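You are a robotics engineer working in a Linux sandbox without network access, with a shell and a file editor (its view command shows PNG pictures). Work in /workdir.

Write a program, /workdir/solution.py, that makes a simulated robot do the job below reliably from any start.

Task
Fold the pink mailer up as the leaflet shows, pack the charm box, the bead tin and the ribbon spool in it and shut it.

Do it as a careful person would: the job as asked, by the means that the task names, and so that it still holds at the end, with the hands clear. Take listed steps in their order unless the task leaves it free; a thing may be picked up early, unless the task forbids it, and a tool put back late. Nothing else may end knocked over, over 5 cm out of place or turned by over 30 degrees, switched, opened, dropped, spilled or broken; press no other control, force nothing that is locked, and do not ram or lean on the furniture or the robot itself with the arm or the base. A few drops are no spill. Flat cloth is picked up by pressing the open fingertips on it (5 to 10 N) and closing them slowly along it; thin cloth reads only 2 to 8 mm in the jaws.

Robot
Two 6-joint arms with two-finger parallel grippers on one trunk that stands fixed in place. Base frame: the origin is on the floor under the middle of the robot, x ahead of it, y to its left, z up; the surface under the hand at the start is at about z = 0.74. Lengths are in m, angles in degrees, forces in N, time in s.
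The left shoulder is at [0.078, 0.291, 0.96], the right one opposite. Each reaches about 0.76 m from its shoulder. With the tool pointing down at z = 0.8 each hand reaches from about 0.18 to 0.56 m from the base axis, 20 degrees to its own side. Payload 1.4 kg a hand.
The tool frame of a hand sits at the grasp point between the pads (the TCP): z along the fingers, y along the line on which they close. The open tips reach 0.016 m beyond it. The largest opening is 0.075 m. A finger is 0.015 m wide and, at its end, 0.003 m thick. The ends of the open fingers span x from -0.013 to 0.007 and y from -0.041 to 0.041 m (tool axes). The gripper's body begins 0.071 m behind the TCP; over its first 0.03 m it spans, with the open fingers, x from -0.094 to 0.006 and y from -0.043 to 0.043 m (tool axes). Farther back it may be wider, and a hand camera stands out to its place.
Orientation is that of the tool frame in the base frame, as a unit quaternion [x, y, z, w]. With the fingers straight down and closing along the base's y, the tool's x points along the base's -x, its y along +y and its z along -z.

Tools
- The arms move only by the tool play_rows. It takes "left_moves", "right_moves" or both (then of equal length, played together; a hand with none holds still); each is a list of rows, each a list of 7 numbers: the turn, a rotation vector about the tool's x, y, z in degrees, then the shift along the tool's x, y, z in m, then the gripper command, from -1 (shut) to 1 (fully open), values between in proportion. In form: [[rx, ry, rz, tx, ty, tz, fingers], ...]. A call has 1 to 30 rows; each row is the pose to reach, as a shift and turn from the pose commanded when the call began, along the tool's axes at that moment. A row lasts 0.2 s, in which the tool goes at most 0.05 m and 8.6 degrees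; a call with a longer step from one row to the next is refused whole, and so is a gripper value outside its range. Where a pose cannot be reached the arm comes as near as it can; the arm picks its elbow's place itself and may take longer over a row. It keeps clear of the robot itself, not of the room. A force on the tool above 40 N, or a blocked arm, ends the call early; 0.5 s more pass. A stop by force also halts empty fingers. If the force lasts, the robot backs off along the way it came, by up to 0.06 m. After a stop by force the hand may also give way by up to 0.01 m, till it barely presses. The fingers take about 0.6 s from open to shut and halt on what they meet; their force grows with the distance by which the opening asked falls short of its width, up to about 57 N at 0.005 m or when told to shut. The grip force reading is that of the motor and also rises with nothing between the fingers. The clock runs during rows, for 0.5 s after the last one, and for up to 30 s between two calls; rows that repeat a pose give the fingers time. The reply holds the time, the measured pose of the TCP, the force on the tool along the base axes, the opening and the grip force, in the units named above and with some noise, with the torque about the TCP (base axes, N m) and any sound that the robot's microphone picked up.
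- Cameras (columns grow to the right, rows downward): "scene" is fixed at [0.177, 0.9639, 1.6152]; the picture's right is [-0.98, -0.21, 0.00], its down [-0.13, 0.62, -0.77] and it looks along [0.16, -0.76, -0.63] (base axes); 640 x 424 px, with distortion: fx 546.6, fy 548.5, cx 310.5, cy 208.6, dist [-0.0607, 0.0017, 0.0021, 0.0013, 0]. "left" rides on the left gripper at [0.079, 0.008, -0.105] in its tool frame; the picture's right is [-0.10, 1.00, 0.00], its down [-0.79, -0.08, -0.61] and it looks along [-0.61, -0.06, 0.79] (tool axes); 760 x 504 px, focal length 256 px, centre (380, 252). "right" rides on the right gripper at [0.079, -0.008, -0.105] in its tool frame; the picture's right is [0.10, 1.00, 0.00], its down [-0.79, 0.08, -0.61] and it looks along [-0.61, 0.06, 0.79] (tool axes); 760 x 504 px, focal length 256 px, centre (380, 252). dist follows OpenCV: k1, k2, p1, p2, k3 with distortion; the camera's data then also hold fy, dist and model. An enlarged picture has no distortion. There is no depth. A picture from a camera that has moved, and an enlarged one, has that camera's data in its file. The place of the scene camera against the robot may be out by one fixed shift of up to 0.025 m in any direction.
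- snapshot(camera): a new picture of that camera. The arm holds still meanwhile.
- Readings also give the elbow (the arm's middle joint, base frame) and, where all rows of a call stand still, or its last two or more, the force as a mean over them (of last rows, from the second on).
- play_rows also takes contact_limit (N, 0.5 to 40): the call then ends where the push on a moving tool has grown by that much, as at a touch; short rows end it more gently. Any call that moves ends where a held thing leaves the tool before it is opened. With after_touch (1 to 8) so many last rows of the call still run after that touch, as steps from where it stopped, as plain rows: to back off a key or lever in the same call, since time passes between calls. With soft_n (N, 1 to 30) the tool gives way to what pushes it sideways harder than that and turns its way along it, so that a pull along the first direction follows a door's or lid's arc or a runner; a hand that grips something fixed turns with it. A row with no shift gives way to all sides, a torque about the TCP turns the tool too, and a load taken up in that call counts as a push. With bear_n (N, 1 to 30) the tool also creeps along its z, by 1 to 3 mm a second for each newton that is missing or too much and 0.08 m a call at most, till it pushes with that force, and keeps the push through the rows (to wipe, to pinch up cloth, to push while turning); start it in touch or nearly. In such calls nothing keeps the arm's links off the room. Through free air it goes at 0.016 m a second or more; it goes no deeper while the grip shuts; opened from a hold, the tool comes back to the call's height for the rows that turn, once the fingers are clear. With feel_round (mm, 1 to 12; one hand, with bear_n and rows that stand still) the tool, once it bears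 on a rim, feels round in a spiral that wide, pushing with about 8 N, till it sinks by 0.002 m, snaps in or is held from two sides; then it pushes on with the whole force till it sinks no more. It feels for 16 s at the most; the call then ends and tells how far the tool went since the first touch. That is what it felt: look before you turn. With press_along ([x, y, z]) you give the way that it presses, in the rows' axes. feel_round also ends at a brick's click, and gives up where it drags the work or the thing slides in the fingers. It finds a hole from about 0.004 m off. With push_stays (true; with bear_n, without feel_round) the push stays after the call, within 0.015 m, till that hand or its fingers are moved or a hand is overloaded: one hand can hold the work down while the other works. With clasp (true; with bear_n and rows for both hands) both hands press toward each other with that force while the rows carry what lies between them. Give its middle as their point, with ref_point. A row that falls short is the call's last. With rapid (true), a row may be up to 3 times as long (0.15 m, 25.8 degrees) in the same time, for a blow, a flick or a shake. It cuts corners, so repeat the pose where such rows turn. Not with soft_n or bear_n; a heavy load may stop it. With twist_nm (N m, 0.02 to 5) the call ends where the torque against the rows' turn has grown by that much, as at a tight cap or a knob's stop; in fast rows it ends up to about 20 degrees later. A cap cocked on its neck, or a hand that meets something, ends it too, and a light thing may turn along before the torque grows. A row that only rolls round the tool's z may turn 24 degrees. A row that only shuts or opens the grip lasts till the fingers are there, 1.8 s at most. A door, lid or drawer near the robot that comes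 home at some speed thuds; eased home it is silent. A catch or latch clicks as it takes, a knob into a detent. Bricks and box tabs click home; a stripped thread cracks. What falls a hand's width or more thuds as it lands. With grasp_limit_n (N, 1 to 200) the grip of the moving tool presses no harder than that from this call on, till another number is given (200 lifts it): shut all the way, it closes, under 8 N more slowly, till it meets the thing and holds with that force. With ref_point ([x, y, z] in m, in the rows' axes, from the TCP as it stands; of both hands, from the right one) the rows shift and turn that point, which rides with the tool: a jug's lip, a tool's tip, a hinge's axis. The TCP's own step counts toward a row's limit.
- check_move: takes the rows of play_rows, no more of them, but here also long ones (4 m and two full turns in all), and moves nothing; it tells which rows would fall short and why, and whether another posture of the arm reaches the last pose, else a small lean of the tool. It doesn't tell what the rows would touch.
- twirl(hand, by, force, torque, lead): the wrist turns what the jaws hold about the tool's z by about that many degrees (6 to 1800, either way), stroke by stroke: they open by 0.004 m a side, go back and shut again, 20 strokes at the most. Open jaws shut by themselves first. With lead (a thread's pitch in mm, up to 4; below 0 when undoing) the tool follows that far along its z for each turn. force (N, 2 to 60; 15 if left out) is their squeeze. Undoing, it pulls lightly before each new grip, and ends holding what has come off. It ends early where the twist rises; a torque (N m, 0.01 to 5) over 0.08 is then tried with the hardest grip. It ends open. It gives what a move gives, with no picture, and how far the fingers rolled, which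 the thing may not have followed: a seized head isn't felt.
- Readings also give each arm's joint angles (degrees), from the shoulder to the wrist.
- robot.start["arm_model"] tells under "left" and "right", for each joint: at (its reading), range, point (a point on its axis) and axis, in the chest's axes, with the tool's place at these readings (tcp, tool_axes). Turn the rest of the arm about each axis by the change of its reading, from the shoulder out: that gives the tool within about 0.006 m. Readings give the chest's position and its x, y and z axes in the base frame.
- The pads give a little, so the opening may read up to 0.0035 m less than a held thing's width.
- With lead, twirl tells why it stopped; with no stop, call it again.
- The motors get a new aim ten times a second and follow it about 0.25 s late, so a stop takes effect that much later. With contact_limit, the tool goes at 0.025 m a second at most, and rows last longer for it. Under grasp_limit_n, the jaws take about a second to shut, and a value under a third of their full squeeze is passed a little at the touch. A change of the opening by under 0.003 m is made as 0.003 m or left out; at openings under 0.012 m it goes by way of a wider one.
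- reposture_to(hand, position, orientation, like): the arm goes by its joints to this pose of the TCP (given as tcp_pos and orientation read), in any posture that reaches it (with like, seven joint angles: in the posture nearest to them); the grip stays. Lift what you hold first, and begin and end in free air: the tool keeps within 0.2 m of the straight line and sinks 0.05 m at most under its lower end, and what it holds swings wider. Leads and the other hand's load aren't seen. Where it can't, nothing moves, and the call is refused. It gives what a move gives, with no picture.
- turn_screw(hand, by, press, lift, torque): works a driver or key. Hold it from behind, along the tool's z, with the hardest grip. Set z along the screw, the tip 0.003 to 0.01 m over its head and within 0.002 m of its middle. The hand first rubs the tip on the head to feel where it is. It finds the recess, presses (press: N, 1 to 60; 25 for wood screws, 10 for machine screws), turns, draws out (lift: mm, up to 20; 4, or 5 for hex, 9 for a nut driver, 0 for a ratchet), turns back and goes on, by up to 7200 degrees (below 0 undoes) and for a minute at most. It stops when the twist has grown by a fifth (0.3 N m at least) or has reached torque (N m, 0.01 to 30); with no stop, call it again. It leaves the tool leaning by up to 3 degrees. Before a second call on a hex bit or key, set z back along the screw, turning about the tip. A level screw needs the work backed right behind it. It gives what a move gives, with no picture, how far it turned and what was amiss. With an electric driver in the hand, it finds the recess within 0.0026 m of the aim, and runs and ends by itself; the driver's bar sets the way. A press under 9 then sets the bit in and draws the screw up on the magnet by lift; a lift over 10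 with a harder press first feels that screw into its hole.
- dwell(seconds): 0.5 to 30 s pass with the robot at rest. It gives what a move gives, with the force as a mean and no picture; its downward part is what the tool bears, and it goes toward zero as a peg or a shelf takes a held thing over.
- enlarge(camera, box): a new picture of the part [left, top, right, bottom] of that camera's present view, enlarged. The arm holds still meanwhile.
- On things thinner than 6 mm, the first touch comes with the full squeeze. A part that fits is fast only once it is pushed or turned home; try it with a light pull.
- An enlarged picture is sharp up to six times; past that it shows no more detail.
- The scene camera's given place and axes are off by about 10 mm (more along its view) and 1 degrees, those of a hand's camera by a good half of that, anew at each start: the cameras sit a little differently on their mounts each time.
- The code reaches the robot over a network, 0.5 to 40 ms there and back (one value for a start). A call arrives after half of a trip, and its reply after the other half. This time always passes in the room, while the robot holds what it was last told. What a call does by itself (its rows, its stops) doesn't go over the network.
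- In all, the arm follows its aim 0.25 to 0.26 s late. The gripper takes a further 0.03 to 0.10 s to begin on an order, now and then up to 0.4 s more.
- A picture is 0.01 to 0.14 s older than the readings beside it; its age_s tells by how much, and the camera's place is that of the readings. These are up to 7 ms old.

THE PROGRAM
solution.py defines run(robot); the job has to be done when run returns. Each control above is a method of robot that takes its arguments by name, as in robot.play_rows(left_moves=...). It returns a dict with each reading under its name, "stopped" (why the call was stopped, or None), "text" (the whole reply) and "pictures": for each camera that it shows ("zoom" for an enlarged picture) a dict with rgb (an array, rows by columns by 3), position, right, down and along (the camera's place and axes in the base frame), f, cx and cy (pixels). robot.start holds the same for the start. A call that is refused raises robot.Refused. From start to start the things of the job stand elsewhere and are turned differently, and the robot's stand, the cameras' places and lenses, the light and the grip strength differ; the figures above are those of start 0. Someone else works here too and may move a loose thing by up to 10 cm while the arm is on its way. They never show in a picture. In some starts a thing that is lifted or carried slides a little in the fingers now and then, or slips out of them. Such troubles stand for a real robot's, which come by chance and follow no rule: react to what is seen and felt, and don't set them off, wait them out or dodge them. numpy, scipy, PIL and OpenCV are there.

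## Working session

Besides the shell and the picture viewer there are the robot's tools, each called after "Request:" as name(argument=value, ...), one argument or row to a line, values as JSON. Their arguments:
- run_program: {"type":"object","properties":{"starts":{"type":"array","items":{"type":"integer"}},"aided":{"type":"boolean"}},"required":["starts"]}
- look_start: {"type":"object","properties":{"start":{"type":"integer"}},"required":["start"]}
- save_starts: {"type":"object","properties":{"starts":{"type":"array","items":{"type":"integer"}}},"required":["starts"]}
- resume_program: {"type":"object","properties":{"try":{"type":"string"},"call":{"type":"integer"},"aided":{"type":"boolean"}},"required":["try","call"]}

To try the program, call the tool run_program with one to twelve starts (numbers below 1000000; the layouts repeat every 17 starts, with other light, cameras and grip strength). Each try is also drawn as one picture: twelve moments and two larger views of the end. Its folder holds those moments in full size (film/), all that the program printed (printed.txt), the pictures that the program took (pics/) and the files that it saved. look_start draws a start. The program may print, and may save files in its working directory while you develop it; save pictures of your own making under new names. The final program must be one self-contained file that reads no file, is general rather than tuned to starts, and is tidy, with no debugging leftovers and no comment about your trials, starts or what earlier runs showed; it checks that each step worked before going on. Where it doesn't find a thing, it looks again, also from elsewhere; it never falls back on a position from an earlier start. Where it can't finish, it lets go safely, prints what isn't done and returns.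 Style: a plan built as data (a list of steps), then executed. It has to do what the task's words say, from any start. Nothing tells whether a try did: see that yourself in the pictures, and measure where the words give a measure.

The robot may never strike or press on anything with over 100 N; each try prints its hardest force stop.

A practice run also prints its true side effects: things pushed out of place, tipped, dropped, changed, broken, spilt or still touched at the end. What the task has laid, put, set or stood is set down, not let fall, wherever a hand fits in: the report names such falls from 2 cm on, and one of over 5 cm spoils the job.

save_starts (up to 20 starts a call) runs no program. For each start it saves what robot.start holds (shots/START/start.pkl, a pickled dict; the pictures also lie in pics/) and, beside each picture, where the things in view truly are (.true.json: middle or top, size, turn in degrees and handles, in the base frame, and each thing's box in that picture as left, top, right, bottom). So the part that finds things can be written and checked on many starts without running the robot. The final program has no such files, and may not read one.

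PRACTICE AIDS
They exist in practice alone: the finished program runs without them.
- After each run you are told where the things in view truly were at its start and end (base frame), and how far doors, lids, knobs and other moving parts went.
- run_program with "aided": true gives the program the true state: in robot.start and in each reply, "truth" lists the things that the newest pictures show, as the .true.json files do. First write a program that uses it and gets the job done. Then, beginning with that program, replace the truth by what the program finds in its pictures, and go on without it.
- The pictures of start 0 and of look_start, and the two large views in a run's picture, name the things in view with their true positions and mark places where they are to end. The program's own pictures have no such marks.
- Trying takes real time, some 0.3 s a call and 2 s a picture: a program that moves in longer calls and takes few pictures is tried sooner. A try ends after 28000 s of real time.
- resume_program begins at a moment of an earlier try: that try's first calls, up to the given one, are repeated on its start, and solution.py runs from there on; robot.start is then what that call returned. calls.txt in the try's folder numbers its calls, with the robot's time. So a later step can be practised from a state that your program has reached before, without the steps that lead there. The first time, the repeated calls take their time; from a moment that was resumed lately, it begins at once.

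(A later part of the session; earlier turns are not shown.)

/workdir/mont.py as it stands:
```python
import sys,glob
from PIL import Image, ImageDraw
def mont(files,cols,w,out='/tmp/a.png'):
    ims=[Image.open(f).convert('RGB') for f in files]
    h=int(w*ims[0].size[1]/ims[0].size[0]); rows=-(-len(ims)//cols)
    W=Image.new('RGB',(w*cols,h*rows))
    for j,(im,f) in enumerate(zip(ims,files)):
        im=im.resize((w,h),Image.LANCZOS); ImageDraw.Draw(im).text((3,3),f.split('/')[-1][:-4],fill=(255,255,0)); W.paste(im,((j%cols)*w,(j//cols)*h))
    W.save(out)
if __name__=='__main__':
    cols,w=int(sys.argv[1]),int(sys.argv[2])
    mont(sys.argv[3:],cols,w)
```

```bash
cd /workdir && ls && wc -l src/*.py dev/*.py && cat solution.py && cat dry.sh lg.sh
```

```text
ba0.py
cal0.py
cal1.py
cal2.py
dev
dry.sh
fr.py
geo0.py
lg.sh
mont.py
pics
rect0.py
runs
shots
solution.py
src
start0
t_guess.py
  100 src/a_geom.py
  234 src/b_arm.py
   54 src/c_box.py
   96 src/c_vision.py
  105 src/d_blank.py
  107 src/e_hands.py
   72 dev/bot.py
  106 dev/dv.py
  108 dev/ex.py
   22 dev/fit_body.py
   33 dev/fit_body2.py
   23 dev/fit_body3.py
   42 dev/fit_body4.py
   52 dev/kin.py
   23 dev/layouts.py
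   45 dev/pin.py
  134 dev/plan.py
   56 dev/vis0.py
 1412 total
import sys,time; sys.path.insert(0,'/workdir/dev')
from ex import *
@guarded
def run(robot):
    b=load(robot,'065_start3','w12'); b.call('dwell',seconds=0.5); s='right'; O=[s[0].upper()+k for k in('OW','WT','IW','FE','BE')]+['BW','FW']
    P=lambda z,w:side_pose(b,s,(.0015-w/2,z),0,0,22,0)[0]
    tab(b,s)
    b.fingers(s,.009); tab(b,s); b.call('dwell',seconds=1); b.rep(s,'9',only=O); tab(b,s)
    b.go(s,P(.014,.009),-5*Z,step=.01,linger=2); b.rep(s,'down',only=O); tab(b,s)
    b.fingers(s,.014); tab(b,s); b.fingers(s,0,grasp_limit_n=7); tab(b,s); b.call('dwell',seconds=2); b.rep(s,'7N',only=O); tab(b,s)
    b.go(s,b.arms[s].pose); b.fingers(s,.04,grasp_limit_n=200); b.rep(s,'opened',only=O); tab(b,s); b.go(s,pose(None,.07*Z)@b.arms[s].aim); b.rep(s,'free',only=O); tab(b,s)
    b.go(s,b.hand((.02,.03,.05),(.1,0,-1),-X)); b.look(s); zoom(b,s,(-.025,-.086,.003),60); zoom(b,s,(.025,-.086,.003),60)
#!/bin/bash
cd /workdir; DRY=1 python3 -c "
import runpy; runpy.run_path('/workdir/solution.py')['run'](None)" 2>&1 | tail -${1:-25}
#!/bin/bash
d=$(ls -d /workdir/runs/* | tail -1); echo $d; cat $d/log.txt | cut -c1-${W:-230}; tail -12 $d/printed.txt | cut -c1-200
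if [ -n "$1" ]; then python3 /workdir/mont.py $1 $2 $(ls $d/pics/*_${3:-zoom}.png | grep -v /000_ | tail -${4:-12}); fi
```

```bash
cd /workdir && cat src/a_geom.py src/b_arm.py src/c_box.py
```

```text
import cv2
import numpy as np
from scipy.ndimage import map_coordinates
from scipy.optimize import least_squares
from scipy.spatial.transform import Rotation

SIDES = ("left", "right")
TABLE = 0.740
X, Y, Z = np.eye(3)


class Trouble(Exception):
    """A step did not come out as it should."""


# ---------------------------------------------------------------- geometry

def unit(v):
    v = np.asarray(v, float)
    return v / np.linalg.norm(v)


def sin(degrees):
    return np.sin(np.radians(degrees))


def cos(degrees):
    return np.cos(np.radians(degrees))


def pose(R=None, p=(0, 0, 0)):
    T = np.eye(4)
    if R is not None:
        T[:3, :3] = R
    T[:3, 3] = p
    return T


def inv(T):
    return pose(T[:3, :3].T, -T[:3, :3].T @ T[:3, 3])


def app(T, points):
    return np.asarray(points, float) @ T[:3, :3].T + T[:3, 3]


def app_each(poses, point):
    return (np.asarray(poses) @ np.r_[point, 1])[:, :3]


def rot(axis, degrees):
    x, y, z = unit(axis)
    K = np.array([[0, -z, y], [z, 0, -x], [-y, x, 0]])
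    return np.eye(3) + sin(degrees) * K + (1 - cos(degrees)) * K @ K


def about(point, axis, degrees):
    R = rot(axis, degrees)
    return pose(R, point - R @ np.asarray(point, float))


def rotvec(R):
    return Rotation.from_matrix(R).as_rotvec()


def nudge(v):
    """The pose of a turn v[:3] (degrees) and a shift v[3:] (mm)."""
    return pose(Rotation.from_rotvec(v[:3], degrees=True).as_matrix(), np.asarray(v[3:]) / 1000)


def frame(z, x):
    """Axes with the given z, and an x as near the given one as may be."""
    z, x = unit(z), np.asarray(x, float)
    x = unit(x - z * (x @ z))
    return np.column_stack([x, np.cross(z, x), z])


def between(A, B, t):
    turn = Rotation.from_rotvec(t * rotvec(A[:3, :3].T @ B[:3, :3])).as_matrix()
    return pose(A[:3, :3] @ turn, A[:3, 3] + t * (B[:3, 3] - A[:3, 3]))


def apart(A, B):
    """Distance and angle between two poses."""
    return np.linalg.norm(A[:3, 3] - B[:3, 3]), np.degrees(np.linalg.norm(rotvec(A[:3, :3].T @ B[:3, :3])))


def on_table(x, y, yaw):
    return pose(rot(Z, yaw), (x, y, TABLE))


def heading(T):
    return np.degrees(np.arctan2(T[1, 0], T[0, 0]))


def downward(p, yaw=0.0, pitch=0.0, roll=0.0):
    """A tool pose with the fingers down, then leant forward (pitch) and to the left (roll), and turned."""
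    return pose(rot(Z, yaw) @ rot(Y, -pitch) @ rot(X, roll) @ frame(-Z, -X), p)


# ---------------------------------------------------------------- arms

JOINTS = [0, 1, 3, 4, 5, 6]
WRIST = (-0.044, 0, -0.167)
JOINT_LAG = np.array([0.2, 0.75, 0.55, 0.45, 0.45, 0.38])   # degrees by which friction holds each joint back
STIFFNESS = np.array([80, 80, 80, 10, 10, 10])              # N m per radian
MOST_GIVE = (0.114, 18.5)                                   # with more than this (m, degrees) an arm counts as blocked
BACKLASH = np.array([0.16, 0.03, 0.0, 0.0, 0.0, 0.05])      # degrees by which each link trails its motor
# Expected spread of what is calibrated: camera mount, arm base, joint zeros, sag per N m.
SPREAD = np.array([0.8, 0.8, 0.8, 8, 8, 14, 0.3, 0.3, 0.3, 5, 5, 3, 1, 1, 1.5, 2, 1.5, 1, 0.1, 0.15, 0.4, 0.4])


class Arm:
    """Kinematics of one arm, with the difference between where it reads and where it truly is."""

    contact = (0, 0, 0.016)   # the point of the tool that pushes

    def __init__(self, start, side):
        model = start["arm_model"][side]
        chest = pose(None, (0, 0, start["chest position"][2]))
        self.side = side
        self.rest = np.array(model["at"])[JOINTS]
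        self.limits = np.array(model["range"])[JOINTS]
        self.points = app(chest, np.array(model["point"])[JOINTS])
        self.axes = np.array([unit(a) for a in np.array(model["axis"])[JOINTS]])
        self.tool = pose(frame(model["tool_axes"][2], model["tool_axes"][0]), app(chest, model["tcp"]))
        self.command = self.reading(start)
        self.given_mount = inv(self.command) @ Picture(start["pictures"][side]).pose
        self.q = self.wanted = self.solve(self.command, self.rest)[0]
        self.lead = np.zeros(6)
        self.push = np.zeros(3)
        self.trailing = np.zeros(6)
        self.opening = start[side + "_gripper_width"]
        self.calibrate(np.zeros(len(SPREAD)))

    def calibrate(self, values):
        self.values = values
        self.mount = self.given_mount @ nudge(values[:6])
        self.base = pose(None, self.points[0]) @ nudge(values[6:12]) @ pose(None, -self.points[0])
        self.zeros = values[12:18]
        self.sag = np.r_[0, values[18:22], 0]

    def reading(self, reply):
        return pose(Rotation.from_quat(reply[self.side + "_orientation"]).as_matrix(), reply[self.side + "_tcp_pos"])

    def chain(self, q):
        """The tool's pose, and a point and the direction of each joint's axis."""
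        T, points, axes = np.eye(4), [], []
        for point, axis, turn in zip(self.points, self.axes, q - self.rest):
            points.append(app(T, point))
            axes.append(T[:3, :3] @ axis)
            T = T @ about(point, axis, turn)
        return T @ self.tool, np.array(points), np.array(axes)

    def solve(self, T, q):
        """Joint angles near q that read as the pose T, and by how much they miss it."""
        q = np.array(q, float)
        for _ in range(30):
            now, points, axes = self.chain(q)
            miss = np.r_[T[:3, 3] - now[:3, 3], 0.2 * rotvec(T[:3, :3] @ now[:3, :3].T)]
            if np.linalg.norm(miss) < 2e-5:
                break
            J = np.vstack([np.cross(axes, now[:3, 3] - points).T, 0.2 * axes.T])
            step = np.linalg.solve(J.T @ J + 1e-5 * np.eye(6), J.T @ miss)
            q += np.degrees(step * min(1, 0.4 / np.abs(step).max()))
            q[2] = np.clip(q[2], 1, 178)
        return q, np.linalg.norm(miss)

    def weight(self, q):
        """The torque that the links' weight puts on each joint."""
        T, points, axes = self.chain(q)
        middles = np.vstack([(points[1:4] + points[2:5]) / 2, app(T, [(-0.044, 0, -0.15), (-0.035, 0, -0.085)])])
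        pull = np.outer([1.4, 1.0, 0.45, 0.4, 0.7], -9.8 * Z)
        torques = np.einsum("jlk,jk->jl", np.cross(middles[None] - points[:, None], pull[None]), axes)
        return (torques * np.triu(np.ones((6, 5)), -1)).sum(1)

    def true_pose(self, q, trailing=0.0, weight=None):
        weight = self.weight(q) if weight is None else weight
        return self.base @ self.chain(q + self.zeros + self.sag * weight - BACKLASH * trailing)[0]

    def joints_for(self, T, near):
        """The readings at which the tool truly has the pose T, and the degrees left to the nearest joint stop."""
        q, miss = self.solve(inv(self.base) @ T, near + self.zeros)
        q = q - self.zeros - self.sag * self.weight(q)
        room = np.minimum(q - self.limits[:, 0], self.limits[:, 1] - q)
        room[2] -= 15
        return q, (room.min() if miss < 1e-3 else -90.0)

    def give(self, q, force):
        """The degrees by which the joints give way when the fingertips push with this force."""
        T, points, axes = self.chain(q)
        return np.degrees(np.cross(axes, app(T, self.contact) - points) @ force / STIFFNESS)

    def felt(self):
        """The force with which the fingertips push, as the joints' give tells it."""
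        T, points, axes = self.chain(self.q)
        levers = np.cross(axes, app(T, self.contact) - points) / (STIFFNESS * JOINT_LAG)[:, None]
        return self.push + np.linalg.lstsq(levers, np.radians(self.wanted - self.q) / JOINT_LAG, rcond=None)[0]

    def posture(self, T):
        bearing = np.degrees(np.arctan2(*(app(T, WRIST)[:2] - self.points[0, :2])[::-1]))
        return self.joints_for(T, np.array([bearing * self.axes[0, 2], 30, 100, 50, 90, 0]))

    def room(self, T):
        return self.posture(T)[1]

    def swing(self, goals):
        """Poses on the way to each goal in turn along which the joints turn evenly."""
        path, q = [], self.wanted
        for goal in goals:
            before, q = q, self.posture(goal)[0]
            count = int(np.abs(q - before).max() / 12) + 1
            path += [self.true_pose(before + (q - before) * k / count) for k in range(1, count)] + [goal]
        return path

    @property
    def pose(self):
        return self.true_pose(self.q, self.trailing)

    @property
    def aim(self):
        return self.true_pose(self.wanted)


class Rig:
    """The robot, moved in true poses of the tools."""

    def __init__(self, robot):
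        self.robot = robot
        self.reply = robot.start
        self.arms = {side: Arm(robot.start, side) for side in SIDES}

    def call(self, name, **arguments):
        reply = getattr(self.robot, name)(**arguments)
        if "clock" in reply:
            self.reply = reply
            for arm in self.arms.values():
                arm.q = arm.solve(arm.reading(reply), np.array(reply[arm.side + "_joint angles"])[JOINTS])[0]
        return reply

    def force(self, side):
        return np.array(self.reply.get(side + "_mean force", self.reply[side + "_contact_force"]))

    def width(self, side):
        return self.reply[side + "_gripper_width"]

    def plan_rows(self, arm, path, pushes, step):
        """For each row on the way through the poses of path: joints wanted, their lead, the push and the command."""
        rows, last, q, lead, pushed, command = [], arm.aim, arm.wanted, arm.lead, arm.push, arm.command
        for goal, push in zip(path, np.broadcast_to(pushes, (len(path), 3))):
            distance, angle = apart(last, goal)
            change = np.linalg.norm(push - pushed)
            count = int(np.ceil(max((distance + 0.002 * change) / step, (angle + change) / min(6.0, 400 * step), 1e-3)))
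            for t in np.arange(1, count + 1) / count:
                new, room = arm.joints_for(between(last, goal, t), q)
                if room < -6:
                    raise Trouble(f"the {arm.side} hand cannot reach {np.round(goal[:3, 3], 3)}")
                force = pushed + t * (push - pushed)
                lead = np.clip(lead + 2 * (new - q), -JOINT_LAG, JOINT_LAG)
                q = new
                force = force / max(1, *np.divide(apart(arm.chain(q)[0], arm.chain(q + arm.give(q, force))[0]), MOST_GIVE))
                before, command = command, arm.chain(q + lead + arm.give(q, force))[0]
                parts = int(max(np.divide(apart(before, command), (0.045, 8)))) + 1
                rows += [(q, lead, force, between(before, command, (k + 1) / parts)) for k in range(parts)]
            last, pushed = goal, push
        return rows

    def move(self, paths, pushes=None, step=0.03, opening=None, linger=0, **options):
        """Take the hands along their paths (side: poses), pushing as told (side: forces). Tells if it was stopped."""
        plans = {side: self.plan_rows(self.arms[side], np.reshape(path, (-1, 4, 4)), (pushes or {}).get(side, 0.0), step)
                 for side, path in paths.items()}
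        count = max(map(len, plans.values())) + linger
        for side, plan in plans.items():
            plan += plan[-1:] * (count - len(plan))
            if opening is not None:
                self.arms[side].opening = opening
        for first in range(0, count, 30):
            parts = {side: plan[first:first + 30] for side, plan in plans.items()}
            moves = {side + "_moves": self.as_rows(self.arms[side], part) for side, part in parts.items()}
            check = self.call("check_move", **moves)["text"]
            if "fall short" in check:
                raise Trouble(check)
            stopped = self.call("play_rows", **moves, **options)["stopped"]
            for side, part in parts.items():
                self.note_command(self.arms[side], part, stopped)
            if stopped:
                return True
        return False

    @staticmethod
    def as_rows(arm, part):
        fingers = float(np.clip(arm.opening / 0.0375 - 1, -1, 1))
        steps = [inv(arm.command) @ row[-1] for row in part]
        return [[*np.degrees(rotvec(T[:3, :3])).tolist(), *T[:3, 3].tolist(), fingers] for T in steps]

    def note_command(self, arm, part, stopped):
        """After a stop the command lies on the rows' line, as far along as the tool got."""
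        if stopped:
            commands = [arm.command] + [row[-1] for row in part]
            line = [between(a, b, t) for a, b in zip(commands, commands[1:]) for t in np.linspace(0, 1, 21)]
            here = arm.reading(self.reply)
            arm.command = min(line, key=lambda T: np.dot(apart(T, here), (1, 0.002)))
            if "the measured one" in self.reply["text"]:
                arm.command = here
            arm.wanted, arm.lead, arm.push = arm.solve(arm.command, arm.q)[0], np.zeros(6), np.zeros(3)
        else:
            arm.wanted, arm.lead, arm.push, arm.command = part[-1]
        arm.trailing = arm.lead / JOINT_LAG

    def go(self, side, path, push=0.0, **options):
        return self.move({side: path}, {side: push}, **options)

    def travel(self, side, goals, **options):
        return self.go(side, self.arms[side].swing(np.reshape(goals, (-1, 4, 4))), **options)

    def shift(self, side, by, **options):
        return self.go(side, pose(None, by) @ self.arms[side].aim, **options)

    def fingers(self, side, opening, **options):
        arm = self.arms[side]
        self.go(side, arm.aim, arm.push, opening=opening, linger=2, **options)
        return self.width(side)

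    def look(self, side, box=None):
        """A picture from a hand's camera, with the calibrated pose of that camera."""
        if box is None:
            picture = Picture(self.call("snapshot", camera=side)["pictures"][side])
        else:
            picture = Picture(self.call("enlarge", camera=side, box=box)["pictures"]["zoom"])
        arm = self.arms[side]
        picture.pose = arm.pose @ arm.mount
        return picture


# ---------------------------------------------------------------- the mailer
# Its axes: origin on the table under the middle of its floor, x from the front wall to the lid, y to the left.

CARD = 0.003
SIGN = {"left": 1, "right": -1}


def mirrored(half):
    return half + [(x, -y) for x, y in half[::-1]]


def make_panels():
    """For each panel: its parent, its crease, and its corners in the flat blank, counter-clockwise."""
    table = [("floor", None, (0, 0), (1, 0), mirrored([(59, 93.3), (-59, 93.3)])),
             ("front wall", "floor", (-59, 0), (-1, 0), mirrored([(-59, 90), (-120.8, 90)])),
             ("back wall", "floor", (59, 0), (1, 0), mirrored([(121.5, 90), (59, 90)])),
             ("lid", "back wall", (122.2, 0), (1, 0), mirrored([(234, 82.3), (122.2, 82.3)])),
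             ("tuck flap", "lid", (234, 0), (1, 0), mirrored([(291, 56.8), (286, 69), (272.2, 76.7), (234, 76.7)]))]
    ear = [(61.4, 90), (118.7, 90), (116.8, 118.5), (103, 143.4), (65.4, 143.4)]
    for side, s in SIGN.items():
        for name, parent, crease, corners in (
                ("front ear", "front wall", (-90, 90), [(-x, y) for x, y in ear[::-1]]),
                ("back ear", "back wall", (90, 90), ear),
                ("outer wall", "floor", (0, 93.3), [(-59.8, 93.3), (59.8, 93.3), (59.8, 156.3), (-59.8, 156.3)]),
                ("wall top", side + " outer wall", (0, 156.3), [(-56, 156.3), (56, 156.3), (56, 163.3), (-56, 163.3)]),
                ("inner wall", side + " wall top", (0, 163.3), [(-55.6, 163.3), (55.6, 163.3), (52.8, 222.3), (-52.8, 222.3)]),
                ("lid wing", "lid", (175, 82.3), [(122.5, 82.3), (227.6, 82.3), (209.4, 134.7), (171.4, 134.7), (153.2, 123.5),
                                                  (137.6, 110.4), (127.2, 96.8)])):
            table.append((f"{side} {name}", parent, (crease[0], s * crease[1]), (0, s), [(x, s * y) for x, y in corners[::s]]))
    return {name: Panel(parent, crease, out, corners) for name, parent, crease, out, corners in table}


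class Panel:
    """Its own axes: origin in the middle of its crease, x away from the crease, z out of its inner face."""

    def __init__(self, parent, crease, out, corners):
        self.parent = parent
        self.flat = pose(frame(Z, (*out, 0)), (*np.divide(crease, 1000), CARD / 2))
        self.corners = app(inv(self.flat), np.c_[np.divide(corners, 1000), np.full(len(corners), CARD / 2)])


PANELS = make_panels()


def fold(angles):
    """The pose of each panel in the mailer's axes, with the creases at these angles (0 where none is given).
    The angle "tipped" is that by which the whole has tipped over the crease of its back wall."""
    poses, moved = {}, {None: about(PANELS["back wall"].flat[:3, 3], Y, angles.get("tipped", 0.0))}
    for name, panel in PANELS.items():
        poses[name] = moved[panel.parent] @ panel.flat @ pose(rot(Y, -angles.get(name, 0.0)))
        moved[name] = poses[name] @ inv(panel.flat)
    return poses
```

```bash
cd /workdir && cat src/e_hands.py dev/dv.py
```

```text
# ---------------------------------------------------------------- what the hands can do to the mailer

TIP = (0, 0, 0.016)


def grip(x, y, lean, flip):
    """The tool's pose in a panel's axes, with its tips at x, y. Without lean (toward y) they point at the crease."""
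    z = np.array([-cos(lean), sin(lean), 0])
    R = np.column_stack([np.cross(flip * Z, z), flip * Z, z])
    return pose(R, np.array([x, y, 0]) - R @ TIP)


def back(T, distance):
    return T @ pose(None, (0, 0, -distance))


class Bench(Rig):
    """The robot at the mailer, whose pose is self.M. Points, directions and forces are given in the mailer's axes."""

    holder = None

    def hand(self, point, z, x, at=TIP):
        """The tool's pose that has its point `at` on `point`, its z along z and its x about along x."""
        R = frame(z, x)
        return self.M @ pose(R, np.asarray(point, float) - R @ at)

    def vec(self, v):
        return np.asarray(v, float) @ self.M[:3, :3].T

    def tip(self, side, at=TIP):
        return app(inv(self.M) @ self.arms[side].pose, at)

    def hold(self, side, point, z, x, force):
        T = self.hand(point, z, x)
        self.go(side, [pose(None, 0.08 * Z) @ T, pose(None, 0.008 * Z) @ T], opening=0)
        self.go(side, T, -3 * Z, step=0.01)
        self.go(side, T, -force * Z, linger=1)
        self.holder = side, force

    def unhold(self, side, rise=0.08):
        T = self.arms[side].aim
        self.go(side, [T, pose(None, rise * Z) @ T])
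        self.holder = None

    def work(self, side, path, pushes=0.0, opening=None, **options):
        """Move one hand, pushing as told; a hand that holds the mailer down leans against that push."""
        if opening is not None:
            self.arms[side].opening = opening
        path = np.reshape(path, (-1, 4, 4))
        paths, pushes = {side: path}, {side: self.vec(np.broadcast_to(pushes, (len(path), 3)))}
        if self.holder:
            other, force = self.holder
            paths[other], pushes[other] = self.arms[other].aim, -force * Z - 0.5 * pushes[side][-1] * (1, 1, 0)
        return self.move(paths, pushes, **options)

    def place(self, panel, changes=None, M=None):
        return (self.M if M is None else M) @ fold({**self.angles, **(changes or {})})[panel]

    def pinch(self, side, panel, G, run_up=0.05, opening=0.04):
        T = self.place(panel) @ G
        self.travel(side, back(T, run_up), opening=opening)
        self.go(side, T, step=0.02, linger=1)
        return self.fingers(side, 0)

    def let_go(self, side, run_up=0.05, opening=0.04):
        arm = self.arms[side]
        self.go(side, arm.aim)
        self.fingers(side, opening)
        self.go(side, back(arm.aim, run_up))
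        if self.holder and self.holder[0] == side:
            self.holder = None

    def follow(self, side, poses, ways, force, most=12.0, stride=0.010, trace=None):
        """Push a panel along a path of poses, each time with the force that it took last, along that pose's way.
        Returns the forces felt, by the index of the pose that was reached."""
        arm, tips, felt, reached = self.arms[side], app_each(poses, TIP), [], 0
        length = np.r_[0, np.cumsum(np.linalg.norm(np.diff(tips, axis=0), axis=1))]
        for _ in range(int(length[-1] / stride) + 12):
            goal = min(np.searchsorted(length, length[reached] + stride), len(poses) - 1)
            self.work(side, poses[goal], force * ways[reached], step=0.015)
            reached = np.linalg.norm(tips - app(arm.pose, TIP), axis=1).argmin()
            force = float(np.clip(arm.felt() @ self.vec(ways[reached]), 0, most))
            felt.append((reached, force))
            if trace:
                trace(reached, force)
            if length[-1] - length[reached] < 0.003 or force == most:
                break
        return np.array(felt)

    def drag(self, goal):
        """Press on both inner walls and slide the mailer. The fingers slip a third of the way, so they go farther."""
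        spots = {side: (0, 0.2 * s, CARD) for side, s in SIGN.items()}

        def on(side, M, height=0.0):
            p = app(M, spots[side]) + height * Z
            out = (p - self.arms[side].points[0]) * (1, 1, 0)
            z = -Z + unit(out) * np.interp(np.linalg.norm(out), (0.42, 0.66), (0, 0.9))
            R = frame(z, -out)
            return pose(R, p - R @ TIP)

        M = self.M
        ends = [between(M, goal, t) for t in np.linspace(0, 1.45, 9)[1:]]
        self.move({side: [on(side, M, 0.1), on(side, M, 0.01)] for side in SIDES}, opening=0)
        self.move({side: on(side, M) for side in SIDES}, {side: -5 * Z for side in SIDES}, linger=1)
        pushes = {side: [-5 * Z + 2 * unit(on(side, b)[:3, 3] - on(side, a)[:3, 3]) for a, b in zip([M] + ends, ends)] for side in SIDES}
        self.move({side: [on(side, T) for T in ends] for side in SIDES}, pushes, step=0.015, linger=2)
        self.move({side: [on(side, ends[-1]), on(side, ends[-1], 0.1)] for side in SIDES})
import sys,glob,pickle,os
for _f in sorted(glob.glob('/workdir/src/*.py')): exec(compile(open(_f).read(),_f,'exec'),globals())
np.set_printoptions(suppress=True,linewidth=200,formatter={'float':lambda x:f'{x:g}','int':str})
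SH={'front wall':'FW','back wall':'BW','lid':'LID'}
class Dev(Bench):
    n=0; truth=None
    def call(s,name,**kw):
        if s.robot is None: return dry_call(s,name,kw)
        r=Bench.call(s,name,**kw); s.n+=1
        if 'truth' in r: s.truth=r['truth']
        if name in('play_rows','reposture_to'):
            for l in r['text'].split('\n'):
                if not l.startswith(('clock','left_','right_','chest','stops so','left joints','right joints')): print('    !',s.n,l[:200].replace('the force on the tool changed by as much as was asked; the commanded pose now lies on the row\'s line, as far along as the tool got','touch'))
        return r
    def __getstate__(s):
        d=dict(s.__dict__); d.pop('robot'); d['reply']={k:v for k,v in d['reply'].items() if k!='pictures'}; return d
    def save(s,name):
        if not DRY: pickle.dump(s,open(f'state_{name}.pkl','wb')); print(f'== saved {name} at call {s.n}')
    def T(s): return {t['name']:t for t in (s.truth or [])}
    def angs(s):
        if DRY: return __import__('collections').defaultdict(lambda:45)
        sh=lambda n:SH.get(n[12:],''.join(w[0] for w in n.split()[2:]).upper())
        return {sh(n):t['now'] for n,t in sorted(s.T().items()) if 'now' in t}
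    def trueM(s):
        m=s.T()['pink mailer']; return on_table(*m['centre'][:2],m['yaw']+90)
    def rep(s,k,tag='',pt=(0,0,.016),only=None):
        if DRY: return
        a=s.arms[k]; I=inv(s.M); p=app(I@a.pose,pt)*1000; e=app(I@a.aim,pt)*1000-p; m=s.T().get('pink mailer',{'centre':[0,0,0],'yaw':0,'tilt':0})
        c=app(I,m['centre'])*1000
        print(f'{s.n:3d} {tag:8s}{k[0]}',np.round(p,1),'aim+',np.round(e).astype(int),'felt',np.round(I[:3,:3]@a.felt(),1),f'w{s.width(k)*1000:.1f}','| box',np.round(c).astype(int),round(m['yaw']+90-heading(s.M)),m['tilt'],' '.join(f'{n}={v:.0f}' for n,v in s.angs().items() if (abs(v)>1.5 if only is None else n in only)))
    def note_command(s,arm,part,stopped):
        Bench.note_command(s,arm,part,stopped)
        if DRY: arm.q=arm.wanted
    def look(s,*a,**k):
        return None if DRY else Bench.look(s,*a,**k)
    def scene(s,half=0.2,at=(0.03,0,0.05)):
        if DRY: return
        sc=s.sc; pts=sc.project(app(s.M,np.array(at)+half*np.array([(1,0,0),(-1,0,0),(0,1,0),(0,-1,0)])))
        c=pts.mean(0); w=np.abs(pts-c).max(); 
        s.call('enlarge',camera='scene',box=[int(max(0,c[0]-w)),int(max(0,c[1]-w*.66)),int(min(639,c[0]+w)),int(min(423,c[1]+w*.66))])
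def quiet():
    if not DRY: sys.stdout=open('log.txt','w',buffering=1)
DRY=bool(os.environ.get('DRY'))
def guarded(f):
    def run(robot):
        quiet()
        try: f(robot)
        except Exception as e:
            import traceback; tb=traceback.extract_tb(e.__traceback__)
            print('CRASH',repr(e)[:300],[(os.path.basename(t.filename),t.lineno) for t in tb][1:])
    return run
def dry_call(s,name,kw):
    s.n+=1
    if name=='play_rows':
        import plan
        L={}
        for k,a in s.arms.items():
            rows=kw.get(k+'_moves'); L[k]=np.array([a.command@nudge(np.r_[r[:3],np.array(r[3:6])*1000]) for r in rows] if rows else [a.command]*len(next(v for n,v in kw.items() if n.endswith('_moves'))))
        worst={}
        for i in range(len(L['left'])):
            g,far,room,q=plan.gaps('left',L['left'][i:i+1],s.arms['left'].opening,np.eye(4),{},('right',L['right'][i],s.arms['right'].opening))
            g2,far2,room2,_=plan.gaps('right',L['right'][i:i+1],s.arms['right'].opening,np.eye(4),{})
            for n,d,f in (('hands',g['other'][0],far),('plateL',g['plate'][0],far),('plateR',g2['plate'][0],far2)):
                if d.min()<worst.get(n,(0.008,))[0]: worst[n]=(d.min(),f[d.argmin()],i)
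            for n,r in (('roomL',room[0]),('roomR',room2[0])):
                if r/1000<worst.get(n,(0.005,))[0]: worst[n]=(r/1000,0,i)
        if worst:
            import traceback; ln=[t.lineno for t in traceback.extract_stack() if t.filename.endswith('solution.py')]
            print('   dry',s.n,'line',ln,' '.join(f'{n}:{d*1000:.0f}@{f*1000:.0f}r{i}' for n,(d,f,i) in worst.items()))
    return {'text':'','stopped':None}
def load(robot,run,name):
    s=pickle.load(open(f'/workdir/runs/{run}/state_{name}.pkl','rb')); s.robot=robot
    for a in s.arms.values(): a.__dict__.setdefault('push',np.zeros(3))
    return s
def tool(M,point,z,x,at=(0,0,.016)):
    R=frame(z,x); return M@pose(R,np.asarray(point,float)-R@at)
def relocate(b,k):
    p=b.look(k); C=fit_flat(p,b.M)
    if C is None: print('   relocate failed'); return b.M
    M=p.pose@inv(C); print('   relocated',np.round(app(inv(b.M),M[:3,3])*1000,1),round(heading(M)-heading(b.M),1)); 
    b.M=on_table(M[0,3],M[1,3],heading(M)); return b.M
def truthM(b):
    T=b.T(); A=[];B=[]
    for n,p in (('front wall',(-59,0)),('back wall',(59,0)),('left outer wall',(0,93.3)),('right outer wall',(0,-93.3))):
        if 'pink mailer '+n in T: A.append(p);B.append(T['pink mailer '+n]['pivot'][:2])
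    A=np.array(A+[(0,0)])/1000;B=np.array(B+[T['pink mailer']['centre'][:2]]); a=A-A.mean(0); c=B-B.mean(0)
    yaw=np.degrees(np.arctan2((a[:,0]*c[:,1]-a[:,1]*c[:,0]).sum(),(a*c).sum())) if len(A)>2 else T['pink mailer']['yaw']+90
    return on_table(*(B.mean(0)-rot(Z,yaw)[:2,:2]@A.mean(0)),yaw)
def sync(b,guess=None):
    b.__dict__.setdefault('angles',{})
    if DRY: b.angles=dict(b.angles,**(guess or {})); return b.M
    T=b.T(); b.angles=dict(b.angles,**{n[12:]:t['now'] for n,t in T.items() if 'now' in t})
    if 'pink mailer' in T: b.angles['tipped']=T['pink mailer']['tilt'] if T['pink mailer']['tilt']>5 and b.angles.get('right outer wall',0)<20 else 0
    P=fold(b.angles); N=[n for n in('front wall','back wall','left outer wall','right outer wall','left front ear','right front ear','left back ear','right back ear') if 'pink mailer '+n in T]
    A=np.array([P[n][:2,3] for n in N]); B=np.array([T['pink mailer '+n]['pivot'][:2] for n in N]); 
    k=[i for i,n in enumerate(N) if 'wall' in n]
    if len(k)>1: A,B=A[k],B[k]
    a=A-A.mean(0); c=B-B.mean(0)
    yaw=np.degrees(np.arctan2((a[:,0]*c[:,1]-a[:,1]*c[:,0]).sum(),(a*c).sum()))
    M=on_table(*(B.mean(0)-rot(Z,yaw)[:2,:2]@A.mean(0)),yaw)
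    if not hasattr(b,'off'): b.off=b.M@inv(M)
    b.M=b.off@M; return b.M
ABB={'FW':'front wall','BW':'back wall','LID':'lid','TF':'tuck flap','TIP':'tipped'}
for _s in SIDES:
    for _n in ('front ear','back ear','outer wall','wall top','inner wall','lid wing'): ABB[(_s[0]+''.join(w[0] for w in _n.split())).upper()]=_s+' '+_n
def ang(**k): return {ABB[a]:v for a,v in k.items()}
```

```bash
cd /workdir && cat dev/ex.py
```

```text
from dv import *
OTHER={'left':'right','right':'left'}
def holder(b,s,force=10,FW=83):
    G=grip(.032,-SIGN[s]*.06,SIGN[s]*27,SIGN[s]); T=b.place('front wall')@G
    b.travel(s,pose(None,.03*Z)@back(T,.07),opening=.04); b.pinch(s,'front wall',G,.05); b.G=G
    b.go(s,b.place('front wall',ang(FW=FW))@G,-force*Z); b.holder=s,force; b.angles['front wall']=FW
def carry(b,Ms):
    s,f=b.holder
    b.go(s,b.arms[s].aim,-1*Z); b.go(s,[b.place('front wall',M=M)@b.G for M in Ms],-1*Z,step=.025); b.M=Ms[-1]; b.go(s,b.arms[s].aim,-f*Z)
def park(b,s): b.travel(s,downward((.28,.2 if s=='left' else -.45,.96),0))
EARS={'RFE':[((.1,.56,-.82),(0,.8,.6)),((0,.56,-.83),(-.2,.8,.58)),((-.15,.56,-.82),(-.2,.8,.58))],
   'RBE':[((0,.7,-.7),(-1,0,0)),((0,.6,-.8),(-.3,.8,.58)),((.28,.56,-.78),(0,.8,.58))],
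   'LFE':[((.2,-.7,-.67),(0,.7,-.7)),((.1,-.74,-.67),(.1,.66,-.7)),((-.14,-.72,-.68),(.25,.66,-.7))],
   'LBE':[((0,-.78,-.62),(-1,0,0)),((.05,-.74,-.66),(-.1,.66,-.7)),((.3,-.74,-.6),(.5,.66,-.6))]}
def ear(b,e,hold=5,top=None):
    s='left' if e[0]=='L' else 'right'; keys=EARS[e]; g=SIGN[s]; top=top or (170 if e[1]=='B' else 165)
    def at(a):
        z,x=[[np.interp(a,(55,105,170),[k[j][i] for k in keys]) for i in range(3)] for j in(0,1)]; h=np.interp(a,(30,90),(.022,.032))
        if e[1]=='B':
            psi=np.interp(a,(20,70,160),(0,10,50)); z=np.array([sin(psi),-g*cos(psi),-.9]); x=(-cos(psi),-g*sin(psi),0); h=.02
        P=fold({**b.angles,**ang(**{e:a})})[ABB[e]]; p=app(P,(np.interp(a,(30,90),(.044,.041)),0,-.007))
        p+=P[:3,1]*(h-p[2])/P[2,1]; return b.hand(p,z,x),P[:3,2]
    T=at(-33)[0]; b.travel(s,[pose(None,b.vec((-.06 if e[1]=='B' else .05,g*.07,.06)))@T,pose(None,b.vec((0,g*.04,.005)))@T],opening=0); b.work(s,T); b.rep(s,e)
    for As,f in(((-10,20,40,60),1.3),((80,100,120,140),1.3),((155,top),2)):
        T,D=zip(*map(at,As)); b.work(s,T,f*np.array(D),step=.015); b.rep(s,f'{e}{As[-1]}',only=('FW','BW',e))
    b.call('dwell',seconds=hold); T=[at(a)[0] for a in(150,120,95,75)]
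    b.work(s,T+[pose(None,b.vec((0,g*.04,.07)))@T[-1]]); b.rep(s,'rest'); sync(b,ang(**{e:95}))
def raise_back(b,s):
    g=SIGN[s]; w=s+' lid wing'
    def at(a):
        P=fold({**b.angles,'back wall':a})[w]; return b.hand(app(P,(.036,g*.015,-.010)),(.2,-g*.88,-.42),(-1,0,0)),P[:3,2]
    a0=b.angles['back wall']; T=at(a0-8)[0]; b.travel(s,[pose(None,b.vec((-.08,g*.08,.02)))@T,pose(None,b.vec((0,g*.045,0)))@T]); b.work(s,T); b.rep(s,'behind')
    T,D=zip(*map(at,np.linspace(a0,100,4))); b.work(s,T,.7*np.array(D),step=.015); b.rep(s,'pushed'); b.call('dwell',seconds=1)
    T=at(80)[0]; b.work(s,[T,pose(None,b.vec((0,g*.05,0)))@T]); b.rep(s,'free'); sync(b,ang(BW=82))
def side_pose(b,s,sz,t,w=0,lean=25,u=0):
    n=SIGN[s]*Y; z=(-Z*cos(t)-n*sin(t))*cos(lean)+X*sin(lean); at=(0,-np.sign(frame(z,-X)[:,1]@n)*w/2,.016)
    return b.hand(n*(.0933+sz[0])+Z*sz[1]+X*u,z,-X,at),at
def raise_side(b,s):
    o,f=b.holder; n=SIGN[s]*Y; S=lambda *a,**k:side_pose(b,s,*a,**k)[0]; b.angles['front wall']=91; H=b.place('front wall')@b.G
    b.travel(s,[S((.16,.1),45),S((.155,.03),50)],opening=0)
    b.go(o,H,0*Z); b.go(o,b.M@pose(None,.02*Z)@about(-n*.093,X,4*SIGN[s])@inv(b.M)@H,step=.015); b.rep(o,'lifted')
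    b.go(s,[S((.15,.008),50),S((.105,.008),50)],step=.02); b.rep(s,'under')
    b.go(o,H,step=.015); b.go(o,H,-f*Z); b.rep(o,'down')
    for As in((15,30),(45,60),(75,88)):
        b.work(s,[S((.1*cos(a-5),.1*sin(a-5)),np.interp(a,(40,90),(50,35))) for a in As],[1.2*(Z*cos(a)-n*sin(a)) for a in As],step=.02); b.rep(s,f'up{As[-1]}')
def pry(b,s,N=3,A=62):
    n=SIGN[s]*Y; w=.05; E=n*.2223; hinge=n*.0933
    zt=lambda t:(-Z*cos(t)-n*sin(t))*cos(15)+X*sin(15); at=(.0,np.sign(frame(zt(6),-X)[:,1]@n)*w/2,.016)
    H=lambda p,t=6:b.hand(p,zt(t),-X,at); W=lambda *a,**k:b.work(s,*a,**k)
    b.travel(s,H(E+.015*n+.09*Z),opening=w); W(H(E+.008*n+.006*Z),linger=1)
    W([H(E+.007*n)]*2,[0*Z,-2*Z],step=.01); W(H(E),-3*n-2*Z,step=.01); b.rep(s,'edge',at)
    As=np.linspace(0,A,7)[1:]; arc=lambda a,r=.129:hinge+r*(n*cos(a)+Z*sin(a))
    W([H(arc(a,.129-a*.00005),6+.3*a) for a in As],[-N*(n*cos(a)+Z*sin(a))+min(a/16,1)*(Z*cos(a)-n*sin(a)) for a in As],step=.02); b.rep(s,'up',at)
    W([H(arc(A*.55,.13),12),H(arc(A*.55,.155),12),H(arc(A*.7,.2),12)],step=.015); b.rep(s,'free',at); sync(b,ang(**{s[0].upper()+'OW':20}))
def reposition(b,Ms):
    G=grip(.032,0,0,-1); T=b.place('front wall')@G
    b.travel('right',back(T,.09),opening=.04); b.pinch('right','front wall',G,.05); b.rep('right','pinch')
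    b.go('right',[b.place('front wall',M=M)@G for M in Ms],-1*Z,step=.025); b.M=Ms[-1]; b.let_go('right',.08); b.rep('right','carried'); sync(b)
def roll_side(b,s,w=.045):
    n=SIGN[s]*Y; S=lambda *a,**k:side_pose(b,s,*a,w=w,**k)[0]; at=side_pose(b,s,(0,0),0,w)[1]; O=[s[0].upper()+k for k in('OW','WT','IW','FE','BE')]+['BW','FW']
    b.work(s,S((.018,.09),35),opening=w,linger=2); b.rep(s,'open',at,O)
    for sz,t,f in(((-.004,.09),35,(-3.5,0)),((-.017,.084),33,(-4,-3)),((-.025,.073),28,(-3,-5)),((-.027,.063),22,(-1.5,-6)),((-.032,.052),16,(-1,-5)),((-.036,.038),8,(0,-3)),((-.036,.016),0,(0,-1))):
        b.work(s,S(sz,t,lean=22),f[0]*n+f[1]*Z,step=.015); b.rep(s,f'{sz[1]}',at,O)
    b.arms[s].opening=.028; b.work(s,side_pose(b,s,(-.017,.022),0,.028,32,.012)[0],linger=1); b.rep(s,'w28',only=O)
    P=lambda z,lean=48,u=.032:side_pose(b,s,(-.0035,z),0,0,lean,u)[0]
    b.work(s,side_pose(b,s,(-.017,.024),0,.028,48,.032)[0],step=.015); b.rep(s,'leant',only=O)
    b.work(s,P(.024),opening=.0125,linger=3); b.rep(s,'w12',only=O); b.save('squeezed'+s[0])
def press_side(b,s,forces=(8,14,20,25,30,35)):
    O=[s[0].upper()+k for k in('OW','WT','IW','FE','BE')]+['BW','FW']; P=lambda z,lean=48,u=.032:side_pose(b,s,(-.0035,z),0,0,lean,u)[0]
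    b.arms[s].contact=(.004,0,-.071)
    for f in forces:
        b.work(s,P(.012),-f*Z,step=.015,linger=1); b.rep(s,f'press{f}',only=O)
    b.fingers(s,0); b.rep(s,'shut',only=O); b.fingers(s,.0135);  b.rep(s,'loose',only=O); b.fingers(s,0); b.rep(s,'shut',only=O); b.look(s); b.save('pressed'+s[0])
    b.work(s,P(.018)); b.rep(s,'unloaded',only=O); b.arms[s].contact=TIP
    b.fingers(s,.03); b.rep(s,'opened',only=O); b.go(s,pose(None,.07*Z)@b.arms[s].aim); b.rep(s,'free',only=O); b.look(s)
def swap(b,s):
    o=OTHER[s]; park(b,s); b.let_go(o,.07); park(b,o); sync(b); holder(b,s); sync(b); b.rep(s,'hold')
def lid_holder(b,k='left',force=8):
    G=grip(-.012,0,20,-1); T=b.place('left lid wing')@G
    b.travel(k,pose(None,b.vec((-.03,0,.02)))@back(T,.12),opening=.04); b.pinch(k,'left lid wing',G,.085); b.rep(k,'pinch')
    b.angles.update(ang(BW=91,LID=-18)); b.go(k,b.place('left lid wing')@G,-force*Z,step=.015,linger=1); b.rep(k,'bw'); b.G=G
def raise_side2(b,s,lift=.028):
    o,f=b.holder; n=SIGN[s]*Y; S=lambda *a,**k:side_pose(b,s,*a,**k)[0]; H=b.arms[o].aim
    b.travel(s,[S((.16,.1),45),S((.155,.03),50)],opening=0)
    b.go(o,H,0*Z); b.go(o,b.M@pose(None,lift*Z)@about(-n*.093,X,4*SIGN[s])@inv(b.M)@H,step=.015); b.rep(o,'lifted')
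    b.go(s,[S((.15,.007),55),S((.118,.007),55)],step=.02); b.rep(s,'under')
    b.go(o,H,step=.015); b.go(o,H,-f*Z); b.rep(o,'down')
    for As in((15,30,45,60),(75,88)):
        b.work(s,[S(np.interp(a,(10,60),(.116,.1))*np.array((cos(a-5),sin(a-5))),np.interp(a,(40,90),(50,35))) for a in As],[1.2*(Z*cos(a)-n*sin(a)) for a in As],step=.02); b.rep(s,f'up{As[-1]}')
ROLL=((12,8,15,35,34,-5,-2),(36,12,14,35,34,-5,-5.5),(62,15,13,32,34,-3.5,-9),(85,20,13,28,34,-1,-11.5),(90,40,16,20,28,0,-11),(90,60,20,10,22,0,-9),(90,76,24,2,16,0,-8),(90,88,30,0,11,0,-6))
def roll_pose(b,s,wt,iw,r,t,w,ow=90,lean=22):
    n=SIGN[s]*Y; z=(-Z*cos(t)-n*sin(t))*cos(lean)+X*sin(lean); at=(.007,-np.sign(frame(z,-X)[:,1]@n)*w/2000,.016)
    P=fold({s+' outer wall':ow,s+' wall top':wt,s+' inner wall':iw})[s+' inner wall']
    return b.hand(app(P,(r/1000,0,-.0015)),z,-X,at),at
def roll2(b,s,table=ROLL):
    n=SIGN[s]*Y; O=[s[0].upper()+k for k in('OW','WT','IW','FE','BE')]+['BW','FW']
    T,at=roll_pose(b,s,3,3,17,35,34,ow=78); b.work(s,T,-1.5*n,opening=.034,linger=1,step=.015); b.rep(s,'open',at,O)
    for wt,iw,r,t,w,fn,fz in table:
        T,at=roll_pose(b,s,wt,iw,r,t,w); b.work(s,T,fn*n+fz*Z,opening=w/1000,step=.015); b.rep(s,f'{wt},{iw}',at,O)
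def zoom(b,s,p,half=40):
    if DRY: return
    a=b.arms[s]; C=a.pose@a.mount; q=app(inv(C),app(b.M,p)); x,y=380+256*q[0]/q[2],252+256*q[1]/q[2]
    if not(half<x<760-half and half*.66<y<504-half*.66): print('not in view',x,y); return
    return b.look(s,[int(x-half),int(y-half*.66),int(x+half),int(y+half*.66)])
def tab(b,s):
    if DRY: return
    A=b.angs(); k=s[0].upper(); o,w,i=A[k+'OW'],A[k+'WT'],A[k+'IW']
    print(f'      {o} {w} {i} tab v={93.3+63*cos(o)+7*cos(o+w)+64*cos(o+w+i):.1f} z={1.5+63*sin(o)+7*sin(o+w)+64*sin(o+w+i):.1f} grip {b.reply[s+"_finger_force"]}')
```

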